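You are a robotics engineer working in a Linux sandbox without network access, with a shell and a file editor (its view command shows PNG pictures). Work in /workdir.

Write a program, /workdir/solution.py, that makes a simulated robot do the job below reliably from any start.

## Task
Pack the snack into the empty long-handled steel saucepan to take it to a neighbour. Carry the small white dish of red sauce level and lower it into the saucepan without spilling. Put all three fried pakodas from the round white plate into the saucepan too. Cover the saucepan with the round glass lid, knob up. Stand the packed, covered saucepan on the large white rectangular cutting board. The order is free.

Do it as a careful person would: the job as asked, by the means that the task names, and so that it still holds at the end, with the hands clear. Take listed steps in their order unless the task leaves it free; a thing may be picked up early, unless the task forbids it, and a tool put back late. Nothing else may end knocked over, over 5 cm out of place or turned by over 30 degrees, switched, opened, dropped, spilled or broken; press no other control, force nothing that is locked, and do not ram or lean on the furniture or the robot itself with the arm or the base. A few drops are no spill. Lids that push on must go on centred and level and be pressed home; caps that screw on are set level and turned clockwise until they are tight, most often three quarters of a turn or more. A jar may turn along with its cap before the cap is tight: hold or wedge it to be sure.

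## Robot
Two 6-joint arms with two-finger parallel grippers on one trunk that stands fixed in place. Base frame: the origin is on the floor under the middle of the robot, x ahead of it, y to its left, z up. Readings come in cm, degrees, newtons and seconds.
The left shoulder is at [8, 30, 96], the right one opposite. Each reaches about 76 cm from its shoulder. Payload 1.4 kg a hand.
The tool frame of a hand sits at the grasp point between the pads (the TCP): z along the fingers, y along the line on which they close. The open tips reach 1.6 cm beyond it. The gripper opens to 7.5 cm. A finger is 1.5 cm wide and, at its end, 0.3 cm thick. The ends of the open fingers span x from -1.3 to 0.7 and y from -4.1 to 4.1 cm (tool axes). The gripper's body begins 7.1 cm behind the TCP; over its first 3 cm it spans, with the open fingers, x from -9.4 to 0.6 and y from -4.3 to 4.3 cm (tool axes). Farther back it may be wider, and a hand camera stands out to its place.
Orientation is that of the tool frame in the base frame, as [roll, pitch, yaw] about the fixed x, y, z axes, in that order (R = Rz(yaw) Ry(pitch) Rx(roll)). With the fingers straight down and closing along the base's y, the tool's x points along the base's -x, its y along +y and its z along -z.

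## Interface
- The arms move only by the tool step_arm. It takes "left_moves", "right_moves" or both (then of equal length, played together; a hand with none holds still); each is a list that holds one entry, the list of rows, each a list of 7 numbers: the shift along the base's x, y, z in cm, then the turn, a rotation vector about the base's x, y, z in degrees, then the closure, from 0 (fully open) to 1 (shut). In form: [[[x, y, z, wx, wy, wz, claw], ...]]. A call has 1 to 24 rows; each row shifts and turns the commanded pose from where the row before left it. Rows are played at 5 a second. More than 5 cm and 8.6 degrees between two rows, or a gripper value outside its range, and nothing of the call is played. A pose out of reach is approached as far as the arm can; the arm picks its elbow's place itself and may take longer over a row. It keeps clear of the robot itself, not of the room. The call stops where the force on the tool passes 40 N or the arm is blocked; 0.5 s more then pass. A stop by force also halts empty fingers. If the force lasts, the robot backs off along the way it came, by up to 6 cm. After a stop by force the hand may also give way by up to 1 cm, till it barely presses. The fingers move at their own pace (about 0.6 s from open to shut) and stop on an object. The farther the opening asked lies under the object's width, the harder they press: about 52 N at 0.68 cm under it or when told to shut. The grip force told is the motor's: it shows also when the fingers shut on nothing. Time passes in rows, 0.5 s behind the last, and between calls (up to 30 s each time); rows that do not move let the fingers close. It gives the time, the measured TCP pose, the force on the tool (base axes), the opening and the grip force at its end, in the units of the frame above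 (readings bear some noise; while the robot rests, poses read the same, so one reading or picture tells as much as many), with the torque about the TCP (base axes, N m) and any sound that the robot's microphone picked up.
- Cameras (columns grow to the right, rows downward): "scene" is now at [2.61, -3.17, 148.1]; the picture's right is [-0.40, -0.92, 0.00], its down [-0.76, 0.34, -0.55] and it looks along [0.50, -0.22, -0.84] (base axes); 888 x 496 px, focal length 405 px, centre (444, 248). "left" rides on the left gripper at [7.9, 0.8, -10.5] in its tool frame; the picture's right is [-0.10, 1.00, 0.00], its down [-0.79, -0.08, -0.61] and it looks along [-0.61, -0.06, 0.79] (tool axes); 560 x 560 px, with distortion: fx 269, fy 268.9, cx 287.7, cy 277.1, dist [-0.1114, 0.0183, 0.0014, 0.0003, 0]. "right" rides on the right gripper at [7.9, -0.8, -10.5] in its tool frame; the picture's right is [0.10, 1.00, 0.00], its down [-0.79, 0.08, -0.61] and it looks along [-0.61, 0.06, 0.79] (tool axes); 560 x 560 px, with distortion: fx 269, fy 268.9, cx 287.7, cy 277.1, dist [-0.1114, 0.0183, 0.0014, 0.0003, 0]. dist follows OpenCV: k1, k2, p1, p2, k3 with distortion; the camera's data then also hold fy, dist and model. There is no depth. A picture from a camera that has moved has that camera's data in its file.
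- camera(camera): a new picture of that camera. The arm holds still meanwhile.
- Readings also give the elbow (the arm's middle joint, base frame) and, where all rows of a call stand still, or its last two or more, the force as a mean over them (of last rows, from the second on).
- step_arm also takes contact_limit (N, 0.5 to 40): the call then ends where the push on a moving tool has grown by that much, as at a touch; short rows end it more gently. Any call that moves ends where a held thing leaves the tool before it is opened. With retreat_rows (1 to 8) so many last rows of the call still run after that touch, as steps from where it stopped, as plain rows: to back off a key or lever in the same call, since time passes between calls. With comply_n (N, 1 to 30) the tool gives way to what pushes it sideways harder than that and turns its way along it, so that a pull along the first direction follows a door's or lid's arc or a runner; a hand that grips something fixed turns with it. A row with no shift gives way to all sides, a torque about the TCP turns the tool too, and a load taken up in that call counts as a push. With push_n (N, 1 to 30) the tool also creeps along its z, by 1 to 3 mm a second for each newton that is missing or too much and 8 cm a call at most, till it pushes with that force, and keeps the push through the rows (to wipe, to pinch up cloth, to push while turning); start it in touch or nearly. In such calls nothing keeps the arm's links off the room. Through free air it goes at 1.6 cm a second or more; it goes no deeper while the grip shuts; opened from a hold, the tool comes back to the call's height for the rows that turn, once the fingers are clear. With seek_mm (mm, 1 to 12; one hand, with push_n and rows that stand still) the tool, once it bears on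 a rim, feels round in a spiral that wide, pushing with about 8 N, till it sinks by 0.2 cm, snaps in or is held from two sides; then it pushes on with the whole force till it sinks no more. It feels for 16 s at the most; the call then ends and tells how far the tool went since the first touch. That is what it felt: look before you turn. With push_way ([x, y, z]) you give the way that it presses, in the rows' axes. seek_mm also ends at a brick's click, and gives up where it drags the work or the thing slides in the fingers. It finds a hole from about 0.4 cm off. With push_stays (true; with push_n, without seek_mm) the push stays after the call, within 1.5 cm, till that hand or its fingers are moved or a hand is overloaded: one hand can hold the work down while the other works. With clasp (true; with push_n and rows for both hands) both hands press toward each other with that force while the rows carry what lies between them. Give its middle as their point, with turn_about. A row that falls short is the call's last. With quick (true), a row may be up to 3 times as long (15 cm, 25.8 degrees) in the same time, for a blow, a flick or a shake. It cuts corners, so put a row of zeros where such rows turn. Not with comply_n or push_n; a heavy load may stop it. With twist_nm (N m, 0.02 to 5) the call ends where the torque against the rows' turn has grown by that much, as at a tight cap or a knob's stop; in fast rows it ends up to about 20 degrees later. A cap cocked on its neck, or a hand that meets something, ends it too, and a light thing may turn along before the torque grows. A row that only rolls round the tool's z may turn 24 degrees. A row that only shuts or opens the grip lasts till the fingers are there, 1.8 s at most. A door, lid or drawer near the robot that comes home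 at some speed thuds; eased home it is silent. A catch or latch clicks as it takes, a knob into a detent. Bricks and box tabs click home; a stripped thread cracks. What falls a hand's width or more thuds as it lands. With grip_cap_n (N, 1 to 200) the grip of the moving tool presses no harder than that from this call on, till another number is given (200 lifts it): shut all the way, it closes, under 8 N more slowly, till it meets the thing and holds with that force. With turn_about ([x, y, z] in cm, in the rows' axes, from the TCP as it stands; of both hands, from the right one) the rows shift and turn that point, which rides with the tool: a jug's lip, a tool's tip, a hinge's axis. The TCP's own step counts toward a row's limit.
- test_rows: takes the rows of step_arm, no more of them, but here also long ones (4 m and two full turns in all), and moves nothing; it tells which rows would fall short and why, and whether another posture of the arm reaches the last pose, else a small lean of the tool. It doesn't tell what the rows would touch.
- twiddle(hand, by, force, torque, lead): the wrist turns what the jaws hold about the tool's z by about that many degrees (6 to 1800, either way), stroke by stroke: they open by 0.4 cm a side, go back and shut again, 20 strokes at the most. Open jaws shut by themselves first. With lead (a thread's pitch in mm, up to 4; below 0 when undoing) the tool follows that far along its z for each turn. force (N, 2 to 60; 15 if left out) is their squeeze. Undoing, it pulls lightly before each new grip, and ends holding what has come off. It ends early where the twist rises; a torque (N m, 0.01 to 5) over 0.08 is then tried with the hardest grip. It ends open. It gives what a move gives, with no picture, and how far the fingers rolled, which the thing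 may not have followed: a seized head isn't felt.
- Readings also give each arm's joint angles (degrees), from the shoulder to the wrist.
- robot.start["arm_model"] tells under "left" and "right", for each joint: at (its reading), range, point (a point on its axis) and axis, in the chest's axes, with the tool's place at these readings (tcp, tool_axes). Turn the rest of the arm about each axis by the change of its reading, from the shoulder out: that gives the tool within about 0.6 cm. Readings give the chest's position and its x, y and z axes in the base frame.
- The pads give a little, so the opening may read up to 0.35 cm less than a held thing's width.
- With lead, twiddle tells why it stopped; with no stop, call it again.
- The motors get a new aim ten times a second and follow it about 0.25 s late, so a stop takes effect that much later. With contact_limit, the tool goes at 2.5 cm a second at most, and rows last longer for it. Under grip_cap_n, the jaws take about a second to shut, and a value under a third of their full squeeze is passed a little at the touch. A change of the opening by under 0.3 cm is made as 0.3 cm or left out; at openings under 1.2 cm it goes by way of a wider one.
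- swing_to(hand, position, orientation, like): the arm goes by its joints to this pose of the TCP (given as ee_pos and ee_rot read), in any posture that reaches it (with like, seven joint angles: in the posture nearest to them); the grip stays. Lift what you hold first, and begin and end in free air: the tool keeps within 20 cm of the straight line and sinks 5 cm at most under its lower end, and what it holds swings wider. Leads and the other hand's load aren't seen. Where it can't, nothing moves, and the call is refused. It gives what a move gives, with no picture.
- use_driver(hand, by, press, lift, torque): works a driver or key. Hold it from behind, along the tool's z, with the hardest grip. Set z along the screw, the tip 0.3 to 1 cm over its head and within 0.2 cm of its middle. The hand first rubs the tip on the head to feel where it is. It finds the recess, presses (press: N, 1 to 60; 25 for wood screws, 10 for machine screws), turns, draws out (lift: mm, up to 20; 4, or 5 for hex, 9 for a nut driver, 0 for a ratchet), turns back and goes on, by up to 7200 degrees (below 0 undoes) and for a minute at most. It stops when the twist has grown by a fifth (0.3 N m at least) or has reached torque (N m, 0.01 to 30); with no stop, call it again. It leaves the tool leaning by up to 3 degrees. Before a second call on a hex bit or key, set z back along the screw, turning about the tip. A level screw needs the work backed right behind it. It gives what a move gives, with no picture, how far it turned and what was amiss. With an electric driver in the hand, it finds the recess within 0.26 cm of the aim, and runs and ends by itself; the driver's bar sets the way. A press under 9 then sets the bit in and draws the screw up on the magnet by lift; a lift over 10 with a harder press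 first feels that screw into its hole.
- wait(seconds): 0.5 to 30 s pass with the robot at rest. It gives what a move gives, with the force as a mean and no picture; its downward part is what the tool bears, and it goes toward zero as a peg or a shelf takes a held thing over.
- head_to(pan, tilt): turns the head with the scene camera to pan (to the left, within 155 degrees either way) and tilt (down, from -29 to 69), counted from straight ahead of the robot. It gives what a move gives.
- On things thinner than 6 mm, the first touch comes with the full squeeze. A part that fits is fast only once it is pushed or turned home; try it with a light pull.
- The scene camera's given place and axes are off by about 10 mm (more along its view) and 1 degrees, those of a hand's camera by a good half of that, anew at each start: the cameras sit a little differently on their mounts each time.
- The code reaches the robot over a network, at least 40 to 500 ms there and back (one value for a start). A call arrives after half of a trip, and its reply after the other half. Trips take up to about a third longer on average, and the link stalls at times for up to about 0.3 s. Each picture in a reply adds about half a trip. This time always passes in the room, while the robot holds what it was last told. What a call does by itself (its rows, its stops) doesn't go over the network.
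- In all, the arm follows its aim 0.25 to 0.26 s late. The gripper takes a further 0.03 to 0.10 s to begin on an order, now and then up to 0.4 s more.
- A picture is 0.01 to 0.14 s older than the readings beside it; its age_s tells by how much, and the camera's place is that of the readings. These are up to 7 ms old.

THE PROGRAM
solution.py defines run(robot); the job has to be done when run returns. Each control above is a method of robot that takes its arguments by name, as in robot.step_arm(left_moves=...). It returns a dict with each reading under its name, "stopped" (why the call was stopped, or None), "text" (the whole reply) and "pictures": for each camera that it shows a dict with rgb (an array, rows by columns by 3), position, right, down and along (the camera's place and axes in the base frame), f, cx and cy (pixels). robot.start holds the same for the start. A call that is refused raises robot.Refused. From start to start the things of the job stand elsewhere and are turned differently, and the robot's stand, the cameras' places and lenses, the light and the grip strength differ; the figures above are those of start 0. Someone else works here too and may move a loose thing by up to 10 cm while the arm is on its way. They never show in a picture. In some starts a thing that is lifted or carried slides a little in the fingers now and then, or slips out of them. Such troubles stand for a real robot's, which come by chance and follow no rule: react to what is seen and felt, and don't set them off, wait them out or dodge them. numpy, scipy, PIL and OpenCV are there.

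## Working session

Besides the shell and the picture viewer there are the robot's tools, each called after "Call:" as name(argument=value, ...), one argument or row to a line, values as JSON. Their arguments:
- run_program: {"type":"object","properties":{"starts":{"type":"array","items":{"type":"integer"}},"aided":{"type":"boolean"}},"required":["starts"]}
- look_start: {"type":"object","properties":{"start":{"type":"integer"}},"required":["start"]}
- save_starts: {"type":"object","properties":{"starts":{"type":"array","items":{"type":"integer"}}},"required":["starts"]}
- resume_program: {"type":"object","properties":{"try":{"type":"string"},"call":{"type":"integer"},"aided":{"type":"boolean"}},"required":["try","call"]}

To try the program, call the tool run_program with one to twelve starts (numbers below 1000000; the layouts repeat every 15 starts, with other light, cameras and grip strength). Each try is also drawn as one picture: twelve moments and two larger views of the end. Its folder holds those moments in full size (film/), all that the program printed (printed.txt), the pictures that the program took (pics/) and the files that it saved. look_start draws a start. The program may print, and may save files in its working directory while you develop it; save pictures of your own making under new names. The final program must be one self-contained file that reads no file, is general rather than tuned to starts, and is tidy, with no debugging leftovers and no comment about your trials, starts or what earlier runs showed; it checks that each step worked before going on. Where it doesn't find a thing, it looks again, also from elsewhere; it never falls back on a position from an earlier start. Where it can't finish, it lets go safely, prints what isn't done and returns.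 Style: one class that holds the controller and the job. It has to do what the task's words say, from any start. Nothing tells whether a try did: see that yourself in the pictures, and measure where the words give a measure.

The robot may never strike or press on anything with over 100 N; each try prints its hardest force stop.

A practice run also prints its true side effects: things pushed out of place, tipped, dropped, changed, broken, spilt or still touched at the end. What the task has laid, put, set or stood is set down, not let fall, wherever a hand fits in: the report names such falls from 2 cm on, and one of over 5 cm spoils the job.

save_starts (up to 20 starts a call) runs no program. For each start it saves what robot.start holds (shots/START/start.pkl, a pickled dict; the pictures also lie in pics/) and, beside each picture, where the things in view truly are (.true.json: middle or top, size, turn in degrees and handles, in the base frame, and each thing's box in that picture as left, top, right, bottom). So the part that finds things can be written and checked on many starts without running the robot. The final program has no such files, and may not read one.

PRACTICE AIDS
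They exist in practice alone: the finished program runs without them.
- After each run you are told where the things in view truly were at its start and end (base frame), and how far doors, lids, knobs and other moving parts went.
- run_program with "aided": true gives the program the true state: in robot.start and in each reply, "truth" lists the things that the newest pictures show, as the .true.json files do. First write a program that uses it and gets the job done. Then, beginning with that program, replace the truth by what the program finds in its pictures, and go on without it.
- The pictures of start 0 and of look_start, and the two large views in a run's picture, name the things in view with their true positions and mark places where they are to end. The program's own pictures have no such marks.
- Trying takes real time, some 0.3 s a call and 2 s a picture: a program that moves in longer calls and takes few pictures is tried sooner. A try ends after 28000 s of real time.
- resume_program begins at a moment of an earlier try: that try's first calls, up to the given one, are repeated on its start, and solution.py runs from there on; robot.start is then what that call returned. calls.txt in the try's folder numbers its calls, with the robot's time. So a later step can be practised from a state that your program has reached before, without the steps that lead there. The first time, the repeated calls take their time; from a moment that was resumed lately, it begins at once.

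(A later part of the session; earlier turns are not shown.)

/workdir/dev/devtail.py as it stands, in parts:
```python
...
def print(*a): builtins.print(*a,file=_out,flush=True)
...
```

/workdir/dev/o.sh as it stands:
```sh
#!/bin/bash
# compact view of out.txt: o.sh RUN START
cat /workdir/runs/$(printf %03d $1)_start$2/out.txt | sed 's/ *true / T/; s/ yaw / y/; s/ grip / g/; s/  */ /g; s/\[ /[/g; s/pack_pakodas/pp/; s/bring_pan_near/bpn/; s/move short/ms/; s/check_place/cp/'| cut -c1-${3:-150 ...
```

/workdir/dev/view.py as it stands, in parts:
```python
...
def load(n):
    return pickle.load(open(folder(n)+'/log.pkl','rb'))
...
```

Call:
run_program(
  starts=[0,1,2,3,4,5,7,8,9,12,13,14],
  aided=true,
)

```text
start 0: the program ran to its end; ended at 171 s after 90 calls; force stops 0; side effects: saucepan is still touched; picture: runs/013_start0/film.png
truly, at the start (base frame, cm): dip dish middle [62.0, 4.0, 88.5], turned -90.0 degrees; saucepan middle [37.2, -6.0, 91.9], turned 172.0 degrees; pakoda middle [49.0, 25.3, 88.9], turned -90.0 degrees; pakoda middle [49.0, 17.3, 88.8], turned -90.0 degrees; pakoda middle [55.5, 21.3, 88.9], turned -90.0 degrees; saucepan lid middle [45.6, -46.4, 89.9], turned -20.0 degrees; board top [72.0, -25.1, 88.1], turned -90.0 degrees; side plate middle [51.5, 21.3, 88.0], turned -90.0 degrees; top drawer middle [60.2, -17.0, 75.2], slid to 0.0 (shut 0.0, open 47.5); plastic board middle [72.0, -25.1, 87.5], turned -90.0 degrees; second drawer middle [60.2, -17.0, 61.4], slid to 0.0 (shut 0.0, open 47.5)
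truly, at the end (base frame, cm): dip dish middle [62.0, 4.0, 88.5], turned -90.0 degrees; saucepan middle [38.6, -4.3, 91.9], turned 163.0 degrees; pakoda middle [49.0, 25.3, 88.9], turned -90.0 degrees; pakoda middle [49.0, 17.3, 88.8], turned -90.0 degrees; pakoda middle [55.5, 21.3, 88.9], turned -90.0 degrees; saucepan lid middle [45.6, -46.4, 89.9], turned -20.0 degrees; board top [72.0, -25.1, 88.1], turned -90.0 degrees; top drawer middle [60.2, -17.0, 75.2], slid to 0.0 (shut 0.0, open 47.5); plastic board middle [72.0, -25.1, 87.5], turned -90.0 degrees; kitchen scale tare button middle [83.4, -4.4, 88.9], slid to -0.0 (shut 0.0, open 0.2); second drawer middle [60.2, -17.0, 61.4], slid to 0.0 (shut 0.0, open 47.5); side plate middle [51.5, 21.3, 88.0], turned -90.0 degrees; kitchen scale middle [92.0, 1.1, 87.9], turned -90.0 degrees
truly, parts that move: top drawer slides from 0 (shut) to 475 (open) mm: 0 at the start, 0 to 0 on the way, 0 at the end; second drawer slides from 0 (shut) to 475 (open) mm: 0 at the start, 0 to 0 on the way, 0 at the end; kitchen scale tare button slides from 0 (shut) to 2 (open) mm: -0 at the start, -0 to -0 on the way, -0 at the end
EXC

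start 1: the program ran to its end; ended at 296 s after 187 calls; force stops 0; side effects: none; picture: runs/013_start1/film.png
truly, at the start (base frame, cm): dip dish middle [62.0, -1.0, 88.5], turned -90.0 degrees; saucepan middle [37.7, -16.5, 91.9], turned -175.0 degrees; pakoda middle [49.0, 20.3, 88.9], turned -90.0 degrees; pakoda middle [49.0, 12.3, 88.8], turned -90.0 degrees; pakoda middle [55.5, 16.3, 88.9], turned -90.0 degrees; saucepan lid middle [44.5, -49.5, 89.9], turned 65.0 degrees; board top [72.0, -30.1, 88.1], turned -90.0 degrees; side plate middle [51.5, 16.3, 88.0], turned -90.0 degrees; top drawer middle [60.2, -22.0, 75.2], slid to 0.0 (shut 0.0, open 47.5); second drawer middle [60.2, -22.0, 61.4], slid to 0.0 (shut 0.0, open 47.5); plastic board middle [72.0, -30.1, 87.5], turned -90.0 degrees
truly, at the end (base frame, cm): dip dish middle [62.0, -1.0, 88.5], turned -90.0 degrees; saucepan middle [37.7, -16.5, 91.9], turned -175.0 degrees; pakoda middle [51.5, 13.6, 88.9], turned -27.0 degrees; pakoda middle [46.5, 15.7, 88.8], turned -155.0 degrees; pakoda middle [46.8, 19.2, 88.9], turned -3.0 degrees; saucepan lid middle [44.5, -49.5, 89.9], turned 65.0 degrees; board top [72.0, -30.1, 88.1], turned -90.0 degrees; side plate middle [51.8, 17.0, 88.0], turned -87.0 degrees; bottle of washing-up liquid middle [89.0, 20.0, 99.4], turned -90.0 degrees; top drawer middle [60.2, -22.0, 75.2], slid to 0.0 (shut 0.0, open 47.5)
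truly, parts that move: top drawer slides from 0 (shut) to 475 (open) mm: 0 at the start, 0 to 0 on the way, 0 at the end; second drawer slides from 0 (shut) to 475 (open) mm: 0 at the start, 0 to 0 on the way, 0 at the end; kitchen scale tare button slides from 0 (shut) to 2 (open) mm: -0 at the start, -0 to -0 on the way, -0 at the end

start 2: the program ran to its end; ended at 467 s after 249 calls; force stops 0; side effects: none; picture: runs/013_start2/film.png
truly, at the start (base frame, cm): dip dish middle [67.0, 9.0, 88.5], turned -90.0 degrees; saucepan middle [48.5, -5.3, 91.9], turned -101.0 degrees; pakoda middle [54.0, 30.3, 88.9], turned -90.0 degrees; pakoda middle [54.0, 22.3, 88.8], turned -90.0 degrees; pakoda middle [60.5, 26.3, 88.9], turned -90.0 degrees; saucepan lid middle [51.0, -45.1, 89.9], turned -86.0 degrees; board top [77.0, -20.1, 88.1], turned -90.0 degrees; side plate middle [56.5, 26.3, 88.0], turned -90.0 degrees; top drawer middle [65.2, -12.0, 75.2], slid to 0.0 (shut 0.0, open 47.5); plastic board middle [77.0, -20.1, 87.5], turned -90.0 degrees; second drawer middle [65.2, -12.0, 61.4], slid to 0.0 (shut 0.0, open 47.5)
truly, at the end (base frame, cm): dip dish middle [67.0, 9.0, 88.5], turned -90.0 degrees; saucepan middle [48.5, -5.3, 91.9], turned -101.0 degrees; pakoda middle [54.6, 27.1, 89.4], turned 153.0 degrees; pakoda middle [57.1, 22.1, 88.8], turned 152.0 degrees; pakoda middle [59.5, 30.3, 88.9], turned 63.0 degrees; saucepan lid middle [51.0, -45.1, 89.9], turned -86.0 degrees; board top [77.0, -20.1, 88.1], turned -90.0 degrees; side plate middle [57.1, 25.7, 88.0], turned -88.0 degrees; bottle of washing-up liquid middle [94.0, 30.0, 99.4], turned -90.0 degrees; kitchen scale tare button middle [88.4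, 0.6, 88.9], slid to -0.0 (shut 0.0, open 0.2); lid middle [94.0, 30.0, 110.9], turned -90.0 degrees; top drawer middle [65.2, -12.0, 75.2], slid to 0.0 (shut 0.0, open 47.5)
truly, parts that move: top drawer slides from 0 (shut) to 475 (open) mm: 0 at the start, 0 to 0 on the way, 0 at the end; second drawer slides from 0 (shut) to 475 (open) mm: 0 at the start, 0 to 0 on the way, 0 at the end; kitchen scale tare button slides from 0 (shut) to 2 (open) mm: -0 at the start, -0 to -0 on the way, -0 at the end

start 3: the program ran to its end; ended at 394 s after 246 calls; force stops 0; side effects: none; picture: runs/013_start3/film.png
truly, at the start (base frame, cm): dip dish middle [62.0, 4.0, 88.5], turned -90.0 degrees; saucepan middle [36.6, -9.9, 91.9], turned -163.0 degrees; pakoda middle [49.0, 25.3, 88.9], turned -90.0 degrees; pakoda middle [49.0, 17.3, 88.8], turned -90.0 degrees; pakoda middle [55.5, 21.3, 88.9], turned -90.0 degrees; saucepan lid middle [44.2, -48.5, 89.9], turned 84.0 degrees; board top [72.0, -25.1, 88.1], turned -90.0 degrees; side plate middle [51.5, 21.3, 88.0], turned -90.0 degrees; top drawer middle [60.2, -17.0, 75.2], slid to 0.0 (shut 0.0, open 47.5); plastic board middle [72.0, -25.1, 87.5], turned -90.0 degrees; second drawer middle [60.2, -17.0, 61.4], slid to 0.0 (shut 0.0, open 47.5)
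truly, at the end (base frame, cm): dip dish middle [62.0, 4.0, 88.5], turned -90.0 degrees; saucepan middle [36.6, -9.9, 91.9], turned -163.0 degrees; pakoda middle [52.6, 18.3, 88.9], turned 168.0 degrees; pakoda middle [50.2, 20.7, 88.8], turned 105.0 degrees; pakoda middle [53.6, 21.0, 88.9], turned -171.0 degrees; saucepan lid middle [44.2, -48.5, 89.9], turned 84.0 degrees; board top [72.0, -25.1, 88.1], turned -90.0 degrees; side plate middle [52.7, 21.9, 88.0], turned -90.0 degrees; bottle of washing-up liquid middle [89.0, 25.0, 99.4], turned -90.0 degrees; lid middle [89.0, 25.0, 110.9], turned -90.0 degrees; kitchen scale middle [92.0, 1.1, 87.9], turned -90.0 degrees; top drawer middle [60.2, -17.0, 75.2], slid to 0.0 (shut 0.0, open 47.5)
truly, parts that move: top drawer slides from 0 (shut) to 475 (open) mm: 0 at the start, 0 to 0 on the way, 0 at the end; second drawer slides from 0 (shut) to 475 (open) mm: 0 at the start, 0 to 0 on the way, 0 at the end; kitchen scale tare button slides from 0 (shut) to 2 (open) mm: -0 at the start, -0 to -0 on the way, -0 at the end

start 4: the program ran to its end; ended at 454 s after 259 calls; force stops 0; side effects: none; picture: runs/013_start4/film.png
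truly, at the start (base frame, cm): dip dish middle [57.0, -1.0, 88.5], turned -90.0 degrees; saucepan middle [50.3, -10.0, 91.9], turned 0.0 degrees; pakoda middle [44.0, 20.3, 88.9], turned -90.0 degrees; pakoda middle [44.0, 12.3, 88.8], turned -90.0 degrees; pakoda middle [50.5, 16.3, 88.9], turned -90.0 degrees; saucepan lid middle [39.6, -44.8, 89.9], turned 26.0 degrees; board top [67.0, -30.1, 88.1], turned -90.0 degrees; side plate middle [46.5, 16.3, 88.0], turned -90.0 degrees
truly, at the end (base frame, cm): dip dish middle [57.0, -1.0, 88.5], turned -90.0 degrees; saucepan middle [50.3, -10.0, 91.9], turned 0.0 degrees; pakoda middle [45.0, 16.2, 88.7], turned -34.0 degrees; pakoda middle [47.1, 19.5, 88.8], turned 21.0 degrees; pakoda middle [51.0, 14.9, 88.9], turned -93.0 degrees; saucepan lid middle [39.6, -44.8, 89.9], turned 26.0 degrees; board top [67.0, -30.1, 88.1], turned -90.0 degrees; side plate middle [47.3, 16.0, 88.0], turned -93.0 degrees; bottle of washing-up liquid middle [84.0, 20.0, 99.4], turned -90.0 degrees; lid middle [84.0, 20.0, 110.9], turned -90.0 degrees; kitchen scale tare button middle [78.4, -9.4, 88.9], slid to -0.0 (shut 0.0, open 0.2)
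truly, parts that move: top drawer slides from 0 (shut) to 475 (open) mm: 0 at the start, 0 to 0 on the way, 0 at the end; kitchen scale tare button slides from 0 (shut) to 2 (open) mm: -0 at the start, -0 to -0 on the way, -0 at the end; second drawer slides from 0 (shut) to 475 (open) mm: 0 at the start, 0 to 0 on the way, 0 at the end

start 5: the program ran to its end; ended at 349 s after 175 calls; force stops 0; side effects: none; picture: runs/013_start5/film.png
truly, at the start (base frame, cm): dip dish middle [62.0, 4.0, 88.5], turned -90.0 degrees; saucepan middle [55.3, -5.0, 91.9], turned 0.0 degrees; pakoda middle [49.0, 25.3, 88.9], turned -90.0 degrees; pakoda middle [49.0, 17.3, 88.8], turned -90.0 degrees; pakoda middle [55.5, 21.3, 88.9], turned -90.0 degrees; saucepan lid middle [43.8, -36.3, 89.9], turned -167.0 degrees; board top [72.0, -25.1, 88.1], turned -90.0 degrees; side plate middle [51.5, 21.3, 88.0], turned -90.0 degrees; top drawer middle [60.2, -17.0, 75.2], slid to 0.0 (shut 0.0, open 47.5); plastic board middle [72.0, -25.1, 87.5], turned -90.0 degrees; second drawer middle [60.2, -17.0, 61.4], slid to 0.0 (shut 0.0, open 47.5)
truly, at the end (base frame, cm): dip dish middle [62.0, 4.0, 88.5], turned -90.0 degrees; saucepan middle [54.9, -4.9, 91.9], turned 11.0 degrees; pakoda middle [49.0, 25.3, 88.9], turned -90.0 degrees; pakoda middle [49.0, 17.3, 88.8], turned -90.0 degrees; pakoda middle [55.5, 21.3, 88.9], turned -90.0 degrees; saucepan lid middle [48.9, -3.8, 99.2], turned -148.0 degrees; board top [72.0, -25.1, 88.1], turned -90.0 degrees
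truly, parts that move: top drawer slides from 0 (shut) to 475 (open) mm: 0 at the start, 0 to 0 on the way, 0 at the end; second drawer slides from 0 (shut) to 475 (open) mm: 0 at the start, 0 to 0 on the way, 0 at the end; kitchen scale tare button slides from 0 (shut) to 2 (open) mm: -0 at the start, -0 to -0 on the way, -0 at the end

start 7: the program ran to its end; ended at 389 s after 211 calls; force stops 0; side effects: none; picture: runs/013_start7/film.png
truly, at the start (base frame, cm): dip dish middle [62.0, -1.0, 88.5], turned -90.0 degrees; saucepan middle [55.3, -10.0, 91.9], turned 0.0 degrees; pakoda middle [49.0, 20.3, 88.9], turned -90.0 degrees; pakoda middle [49.0, 12.3, 88.8], turned -90.0 degrees; pakoda middle [55.5, 16.3, 88.9], turned -90.0 degrees; saucepan lid middle [45.0, -50.6, 89.9], turned -109.0 degrees; board top [72.0, -30.1, 88.1], turned -90.0 degrees; side plate middle [51.5, 16.3, 88.0], turned -90.0 degrees; top drawer middle [60.2, -22.0, 75.2], slid to 0.0 (shut 0.0, open 47.5); second drawer middle [60.2, -22.0, 61.4], slid to 0.0 (shut 0.0, open 47.5); plastic board middle [72.0, -30.1, 87.5], turned -90.0 degrees
truly, at the end (base frame, cm): dip dish middle [62.0, -1.0, 88.5], turned -90.0 degrees; saucepan middle [55.3, -10.0, 91.9], turned 0.0 degrees; pakoda middle [44.9, 12.9, 88.7], turned 25.0 degrees; pakoda middle [50.3, 14.8, 88.8], turned 131.0 degrees; pakoda middle [49.1, 18.2, 88.9], turned 9.0 degrees; saucepan lid middle [45.0, -50.6, 89.9], turned -109.0 degrees; board top [72.0, -30.1, 88.1], turned -90.0 degrees; side plate middle [48.5, 17.5, 88.0], turned -93.0 degrees; bottle of washing-up liquid middle [89.0, 20.0, 99.4], turned -90.0 degrees; lid middle [89.0, 20.0, 110.9], turned -90.0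 degrees; top drawer middle [60.2, -22.0, 75.2], slid to 0.0 (shut 0.0, open 47.5); kitchen scale middle [92.0, -3.9, 87.9], turned -90.0 degrees
truly, parts that move: top drawer slides from 0 (shut) to 475 (open) mm: 0 at the start, 0 to 0 on the way, 0 at the end; second drawer slides from 0 (shut) to 475 (open) mm: 0 at the start, 0 to 0 on the way, 0 at the end; kitchen scale tare button slides from 0 (shut) to 2 (open) mm: -0 at the start, -0 to -0 on the way, -0 at the end

start 8: the program ran to its end; ended at 316 s after 157 calls; force stops 0; side effects: none; picture: runs/013_start8/film.png
truly, at the start (base frame, cm): dip dish middle [68.4, 10.1, 88.5], turned -82.0 degrees; saucepan middle [55.3, -5.0, 91.9], turned 0.0 degrees; pakoda middle [49.0, 25.3, 88.9], turned -90.0 degrees; pakoda middle [49.0, 17.3, 88.8], turned -90.0 degrees; pakoda middle [55.5, 21.3, 88.9], turned -90.0 degrees; saucepan lid middle [45.7, -47.8, 89.9], turned 4.0 degrees; board top [72.0, -25.1, 88.1], turned -90.0 degrees; side plate middle [51.5, 21.3, 88.0], turned -90.0 degrees; top drawer middle [60.2, -17.0, 75.2], slid to 0.0 (shut 0.0, open 47.5); plastic board middle [72.0, -25.1, 87.5], turned -90.0 degrees; second drawer middle [60.2, -17.0, 61.4], slid to 0.0 (shut 0.0, open 47.5)
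truly, at the end (base frame, cm): dip dish middle [68.4, 10.1, 88.5], turned -82.0 degrees; saucepan middle [55.5, -4.9, 91.9], turned 9.0 degrees; pakoda middle [49.0, 25.3, 88.9], turned -90.0 degrees; pakoda middle [49.0, 17.3, 88.8], turned -90.0 degrees; pakoda middle [55.5, 21.3, 88.9], turned -90.0 degrees; saucepan lid middle [50.0, -2.9, 99.2], turned 20.0 degrees; board top [72.0, -25.1, 88.1], turned -90.0 degrees
truly, parts that move: top drawer slides from 0 (shut) to 475 (open) mm: 0 at the start, 0 to 0 on the way, 0 at the end; second drawer slides from 0 (shut) to 475 (open) mm: 0 at the start, 0 to 0 on the way, 0 at the end; kitchen scale tare button slides from 0 (shut) to 2 (open) mm: -0 at the start, -0 to -0 on the way, -0 at the end

start 9: the program ran to its end; ended at 461 s after 246 calls; force stops 0; side effects: none; picture: runs/013_start9/film.png
truly, at the start (base frame, cm): dip dish middle [62.0, 4.0, 88.5], turned -90.0 degrees; saucepan middle [38.2, -8.6, 91.9], turned 178.0 degrees; pakoda middle [49.0, 25.3, 88.9], turned -90.0 degrees; pakoda middle [49.0, 17.3, 88.8], turned -90.0 degrees; pakoda middle [55.5, 21.3, 88.9], turned -90.0 degrees; saucepan lid middle [45.6, -34.1, 89.9], turned -104.0 degrees; board top [72.0, -25.1, 88.1], turned -90.0 degrees; side plate middle [51.5, 21.3, 88.0], turned -90.0 degrees; top drawer middle [60.2, -17.0, 75.2], slid to 0.0 (shut 0.0, open 47.5); plastic board middle [72.0, -25.1, 87.5], turned -90.0 degrees; second drawer middle [60.2, -17.0, 61.4], slid to 0.0 (shut 0.0, open 47.5)
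truly, at the end (base frame, cm): dip dish middle [62.0, 4.0, 88.5], turned -90.0 degrees; saucepan middle [38.2, -8.6, 91.9], turned 178.0 degrees; pakoda middle [47.8, 20.8, 88.9], turned 178.0 degrees; pakoda middle [51.2, 16.4, 88.8], turned 128.0 degrees; pakoda middle [55.2, 21.5, 88.9], turned 89.0 degrees; saucepan lid middle [45.6, -34.1, 89.9], turned -104.0 degrees; board top [72.0, -25.1, 88.1], turned -90.0 degrees; side plate middle [51.4, 21.2, 88.0], turned -90.0 degrees; top drawer middle [60.2, -17.0, 75.2], slid to 0.0 (shut 0.0, open 47.5); kitchen scale tare button middle [83.4, -4.4, 88.9], slid to -0.0 (shut 0.0, open 0.2); bottle of washing-up liquid middle [89.0, 25.0, 99.4], turned -90.0 degrees; lid middle [89.0, 25.0, 110.9], turned -90.0 degrees
truly, parts that move: top drawer slides from 0 (shut) to 475 (open) mm: 0 at the start, 0 to 0 on the way, 0 at the end; second drawer slides from 0 (shut) to 475 (open) mm: 0 at the start, 0 to 0 on the way, 0 at the end; tap spout turns from 0 (shut) to 60 (open) degrees: 0 at the start, 0 to 0 on the way, 0 at the end; kitchen scale tare button slides from 0 (shut) to 2 (open) mm: -0 at the start, -0 to -0 on the way, -0 at the end

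start 12: the program ran to its end; ended at 431 s after 248 calls; force stops 0; side effects: none; picture: runs/013_start12/film.png
truly, at the start (base frame, cm): dip dish middle [62.0, -1.0, 88.5], turned -90.0 degrees; saucepan middle [36.6, -10.0, 91.9], turned -168.0 degrees; pakoda middle [49.0, 20.3, 88.9], turned -90.0 degrees; pakoda middle [49.0, 12.3, 88.8], turned -90.0 degrees; pakoda middle [55.5, 16.3, 88.9], turned -90.0 degrees; saucepan lid middle [48.1, -43.3, 89.9], turned 175.0 degrees; board top [72.0, -30.1, 88.1], turned -90.0 degrees; side plate middle [51.5, 16.3, 88.0], turned -90.0 degrees; top drawer middle [60.2, -22.0, 75.2], slid to 0.0 (shut 0.0, open 47.5); second drawer middle [60.2, -22.0, 61.4], slid to 0.0 (shut 0.0, open 47.5); plastic board middle [72.0, -30.1, 87.5], turned -90.0 degrees
truly, at the end (base frame, cm): dip dish middle [62.0, -1.0, 88.5], turned -90.0 degrees; saucepan middle [36.6, -10.0, 91.9], turned -168.0 degrees; pakoda middle [48.9, 17.8, 88.9], turned -172.0 degrees; pakoda middle [53.8, 11.7, 88.8], turned 99.0 degrees; pakoda middle [53.6, 16.2, 88.6], turned -87.0 degrees; saucepan lid middle [48.1, -43.3, 89.9], turned 175.0 degrees; board top [72.0, -30.1, 88.1], turned -90.0 degrees; side plate middle [51.9, 16.0, 88.0], turned -90.0 degrees; bottle of washing-up liquid middle [89.0, 20.0, 99.4], turned -90.0 degrees
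truly, parts that move: top drawer slides from 0 (shut) to 475 (open) mm: 0 at the start, 0 to 0 on the way, 0 at the end; second drawer slides from 0 (shut) to 475 (open) mm: 0 at the start, 0 to 0 on the way, 0 at the end; kitchen scale tare button slides from 0 (shut) to 2 (open) mm: -0 at the start, -0 to -0 on the way, -0 at the end

start 13: the program ran to its end; ended at 438 s after 249 calls; force stops 0; side effects: none; picture: runs/013_start13/film.png
truly, at the start (base frame, cm): dip dish middle [68.6, 12.2, 88.5], turned -48.0 degrees; saucepan middle [38.4, -2.9, 91.9], turned 176.0 degrees; pakoda middle [49.0, 30.3, 88.9], turned -90.0 degrees; pakoda middle [49.0, 22.3, 88.8], turned -90.0 degrees; pakoda middle [55.5, 26.3, 88.9], turned -90.0 degrees; saucepan lid middle [45.6, -38.3, 89.9], turned 161.0 degrees; board top [72.0, -20.1, 88.1], turned -90.0 degrees; side plate middle [51.5, 26.3, 88.0], turned -90.0 degrees; top drawer middle [60.2, -12.0, 75.2], slid to 0.0 (shut 0.0, open 47.5); plastic board middle [72.0, -20.1, 87.5], turned -90.0 degrees; second drawer middle [60.2, -12.0, 61.4], slid to 0.0 (shut 0.0, open 47.5)
truly, at the end (base frame, cm): dip dish middle [68.6, 12.2, 88.5], turned -48.0 degrees; saucepan middle [38.4, -2.9, 91.9], turned 176.0 degrees; pakoda middle [49.0, 24.2, 88.9], turned -91.0 degrees; pakoda middle [53.2, 25.7, 88.8], turned 159.0 degrees; pakoda middle [52.1, 30.7, 88.9], turned 29.0 degrees; saucepan lid middle [45.6, -38.3, 89.9], turned 161.0 degrees; board top [72.0, -20.1, 88.1], turned -90.0 degrees; side plate middle [51.5, 25.8, 88.0], turned -95.0 degrees; bottle of washing-up liquid middle [89.0, 30.0, 99.4], turned -90.0 degrees; lid middle [89.0, 30.0, 110.9], turned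 -90.0 degrees
truly, parts that move: top drawer slides from 0 (shut) to 475 (open) mm: 0 at the start, 0 to 0 on the way, 0 at the end; second drawer slides from 0 (shut) to 475 (open) mm: 0 at the start, 0 to 0 on the way, 0 at the end; kitchen scale tare button slides from 0 (shut) to 2 (open) mm: -0 at the start, -0 to -0 on the way, -0 at the end

start 14: the program ran to its end; ended at 294 s after 151 calls; force stops 0; side effects: none; picture: runs/013_start14/film.png
truly, at the start (base frame, cm): dip dish middle [70.8, 15.4, 88.5], turned 86.0 degrees; saucepan middle [37.5, -2.9, 91.9], turned 150.0 degrees; pakoda middle [49.0, 30.3, 88.9], turned -90.0 degrees; pakoda middle [49.0, 22.3, 88.8], turned -90.0 degrees; pakoda middle [55.5, 26.3, 88.9], turned -90.0 degrees; saucepan lid middle [44.7, -33.7, 89.9], turned 84.0 degrees; board top [72.0, -20.1, 88.1], turned -90.0 degrees; side plate middle [51.5, 26.3, 88.0], turned -90.0 degrees; top drawer middle [60.2, -12.0, 75.2], slid to 0.0 (shut 0.0, open 47.5); plastic board middle [72.0, -20.1, 87.5], turned -90.0 degrees; second drawer middle [60.2, -12.0, 61.4], slid to 0.0 (shut 0.0, open 47.5)
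truly, at the end (base frame, cm): dip dish middle [70.8, 15.4, 88.5], turned 86.0 degrees; saucepan middle [38.2, -2.8, 91.9], turned 155.0 degrees; pakoda middle [49.0, 30.3, 88.9], turned -90.0 degrees; pakoda middle [49.0, 22.3, 88.8], turned -90.0 degrees; pakoda middle [55.5, 26.3, 88.9], turned -90.0 degrees; saucepan lid middle [42.7, -9.4, 99.2], turned 111.0 degrees; board top [72.0, -20.1, 88.1], turned -90.0 degrees; side plate middle [51.5, 26.3, 88.0], turned -90.0 degrees
truly, parts that move: top drawer slides from 0 (shut) to 475 (open) mm: 0 at the start, 0 to 0 on the way, 0 at the end; second drawer slides from 0 (shut) to 475 (open) mm: 0 at the start, 0 to 0 on the way, 0 at the end; kitchen scale tare button slides from 0 (shut) to 2 (open) mm: -0 at the start, -0 to -0 on the way, -0 at the end
```

```bash
cd /workdir; cat > dev/t_tr.py <<'E'
import pickle,numpy as np,sys
from types import SimpleNamespace
np.set_printoptions(precision=2,suppress=True,linewidth=200)
R=[]
for s in (1,2,3,4,7,9,12,13):
    D=pickle.load(open(f'/workdir/runs/013_start{s}/log.pkl','rb'))
    for t in D['end']['trials']:
        t['s']=s;R.append(t)
pickle.dump(R,open('/workdir/dev/trials.pkl','wb'))
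from collections import Counter
print(len(R),Counter(t['res'] for t in R))
for name,f in (('force',lambda t:t['force']),('z',lambda t:t['inh'][2]),('x',lambda t:np.floor(t['inh'][0]/0.35+0.58)*0.35),('s',lambda t:t['s'])):
    for v in sorted(set(map(f,R))): print(name,round(v,2),dict(Counter(t['res'] for t in R if f(t)==v)))
E
python dev/t_tr.py; dev/o.sh 13 0 150 | sed -n '/== take pan/,$p' | grep -v -E "pic|seen|carry right" | cut -c1-130
```

```text
112 Counter({'ok': 81, 'lift': 13, 'miss': 13, 'carry': 5})
force 2.5 {'ok': 43, 'lift': 6, 'miss': 3, 'carry': 4}
force 5.0 {'ok': 38, 'lift': 7, 'miss': 10, 'carry': 1}
z 0.25 {'ok': 40, 'miss': 8, 'carry': 4, 'lift': 4}
z 0.7 {'ok': 41, 'lift': 9, 'miss': 5, 'carry': 1}
x -0.7 {'ok': 15, 'carry': 4, 'lift': 5, 'miss': 1}
x -0.35 {'ok': 20, 'carry': 1, 'lift': 5, 'miss': 2}
x 0.0 {'ok': 31, 'lift': 1, 'miss': 2}
x 0.35 {'ok': 14, 'miss': 7, 'lift': 2}
x 0.7 {'miss': 1, 'ok': 1}
s 1 {'ok': 6, 'lift': 2, 'miss': 1, 'carry': 1}
s 2 {'carry': 2, 'ok': 8, 'lift': 1, 'miss': 4}
s 3 {'ok': 11, 'miss': 2, 'lift': 2}
s 4 {'ok': 14, 'carry': 1}
s 7 {'miss': 4, 'ok': 7, 'lift': 1}
s 9 {'ok': 12, 'lift': 2, 'miss': 1}
s 12 {'ok': 12, 'lift': 3}
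s 13 {'ok': 11, 'carry': 1, 'lift': 2, 'miss': 1}
== take pan right
[35 64.7s] ms 0.23 rot 0.6 right [49.45 -13.86 99.6 ] gap 3.96 g0.1 F [2.1, 0.7, 2.3]
[38 68.7s] ms 0.20 rot 0.3 right [49.39 -14.03 93.96] gap 3.96 g0.1 F [0.1, 0.5, 1.2]
[39 70.2s] gap (0, 60) right [49.48 -14.12 94.03] gap 0.79 g52.1 F [-0.87, 0.6, 1.85]
[43 76.7s] ms 0.16 rot 0.6 right [49.56 -13.97 96.19] gap 0.79 g51.9 F [5.0, 1.3, -6.4]
 pan T[45.7 -7.4 94.5] y171.0 tilt 3 [88.7, 100.3] 
tilt 50.30726861758637
 in hand [2.27 7.25 1.88] tilt 4 z 99.5 [93.8, 105.1]
 in hand [1.98 7.14 1.65] tilt 3 z 95.2 [89.3, 101.2]
 in hand [2.24 7.31 2.14] tilt 4 z 98.5 [93.0, 104.0]
 in hand [2.02 7.19 2.05] tilt 3 z 94.8 [89.0, 100.7]
 in hand [2.29 7.41 2.25] tilt 4 z 98.6 [93.1, 104.2]
 in hand [2. 7.11 2.07] tilt 3 z 94.7 [89.0, 100.4]
 in hand [2.2 7.29 2.22] tilt 4 z 98.9 [93.3, 104.5]
 in hand [1.99 7.16 1.98] tilt 3 z 95.0 [89.1, 100.8]
== set_down pan ()
[53 102.1s] ms 0.11 rot 0.4 right [49.53 -13.91 96.29] gap 0.77 g51.8 F [4.1, 0.5, -4.9]
 pan T[45.87 -7.24 94.2 ] y170.0 tilt 3 [88.8, 99.7] 
[56 107.5s] landed 0.16 [-0.26 -0.28 0.16] right [49.22 -14.11 94.09] gap 0.77 g51.7 F [-2.0, 0.0, 4.8]
 pan T[45.5 -7.3 92.2] y171.0 tilt 2 [86.9, 97.6] 
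[57 109.0s] gap (3.37,) right [49.45 -13.98 94.27] gap 3.36 g0.0 F [-0.83, -0.21, 3.12]
 let go pan T[45.47 -7.14 91.9 ] y170.0 tilt 0 [87.0, 96.7] err [-1.22 -0.2 ]
== take pan right
[62 117.1s] ms 0.13 rot 0.5 right [49.37 -13.87 99.75] gap 3.96 g0.1 F [3.0, 1.2, 2.0]
[65 121.0s] ms 0.16 rot 0.3 right [49.54 -13.95 94.02] gap 3.96 g0.1 F [0.3, 0.7, 2.0]
[66 122.7s] gap (0, 60) right [49.61 -14.04 94.03] gap 0.79 g52.1 F [-1.38, -0.31, 1.79]
[70 129.2s] ms 0.41 rot 1.0 right [49.26 -13.98 95.96] gap 0.72 g52.0 F [-0.4, -0.4, -4.5]
 pan T[46.04 -7.13 91.9 ] y163.0 tilt 2 [86.4, 97.3] 
tilt 49.519459349523
 in hand [3.6 6.99 4.29] tilt 4 z 95.2 [89.2, 101.3]
 in hand [3.17 6.79 3.96] tilt 2 z 92.4 [87.0, 97.7]
 in hand [3.56 6.86 4.03] tilt 3 z 96.2 [90.4, 101.9]
 in hand [3.23 6.73 3.89] tilt 1 z 92.3 [87.0, 97.6]
 in hand [3.55 6.86 4.03] tilt 3 z 96.3 [90.6, 102.0]
 in hand [3.29 6.74 3.88] tilt 2 z 92.4 [87.0, 97.8]
 in hand [3.5 6.91 4.08] tilt 3 z 96.2 [90.5, 101.9]
 in hand [3.24 6.8 3.9 ] tilt 2 z 92.3 [86.9, 97.6]
== set_down pan ()
[80 154.6s] ms 0.14 rot 0.2 right [49.12 -14.08 96.19] gap 0.72 g52.0 F [6.2, 1.2, -5.7]
 pan T[46.04 -7.23 91.9 ] y163.0 tilt 2 [86.3, 97.5] 
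[82 158.6s] landed 1.60 [0.23 -0.07 1.6 ] right [49.43 -14.15 95.61] gap 0.7 g52.0 F [-2.4, 0.1, -0.7]
 pan T[46.49 -6.96 91.9 ] y162.0 tilt 2 [86.5, 97.3] 
Setback the pan met something on its way down
== set_down pan ()
[88 167.5s] ms 0.44 rot 0.8 right [49.31 -13.96 95.9 ] gap 0.7 g52.2 F [-2.5, -0.5, -5.1]
 pan T[46.14 -7.13 91.9 ] y163.0 tilt 1 [86.6, 97.2] 
[90 171.0s] landed 1.54 [0.23 0.02 1.54] right [49.67 -13.89 95.56] gap 0.7 g51.9 F [-1.6, -0.2, 0.8]
 pan T[46.54 -6.73 91.9 ] y163.0 tilt 1 [86.6, 97.1] 
Traceback (most recent call last):
 File "solution.py", line 1647, in pans
 b.set_down(planner)
 ~~~~~~~~~~^^^^^^^^^
 File "solution.py", line 1563, in set_down
 n=s.held.name;print(f'== set_down {n}',a[1:]);return SnackPacker.set_down(s,*a,**k)
 ~~~~~~~~~~~~~~~~~~~~^^^^^^^^^^
 File "solution.py", line 1292, in set_down
 raise Setback(f"the {name} met something on its way down")
<run_path>.Setback: the pan met something on its way down

During handling of the above exception, another exception occurred:

Traceback (most recent call last):
 File "solution.py", line 1569, in run
 try: main(b)
 ~~~~^^^
 File "solution.py", line 1655, in main
 if near((-23.8,56.6)): pans(b,rng);b.park('right');pak(b,rng,6)
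 ~~~~^^^^^^^
 File "solution.py", line 1649, in pans
 print('Setback',s);b.recover()
 ~~~~~~~~~^^
 File "solution.py", line 1472, in recover
 self.put_back()
 ~~~~~~~~~~~~~^^
 File "solution.py", line 1468, in put_back
 self.set_down(lambda: SimpleNamespace(keys=keys))
 ~~~~~~~~~~~~~^^^^^^^^^^^^^^^^^^^^^^^^^^^^^^^^^^^^
 File "solution.py", line 1563, in set_down
 n=s.held.name;print(f'== set_down {n}',a[1:]);return SnackPacker.set_down(s,*a,**k)
 ~~~~~~~~~~~~~~~~~~~~^^^^^^^^^^
 File "solution.py", line 1292, in set_down
 raise Setback(f"the {name} met something on its way down")
<run_path>.Setback: the pan met something on its way down
```

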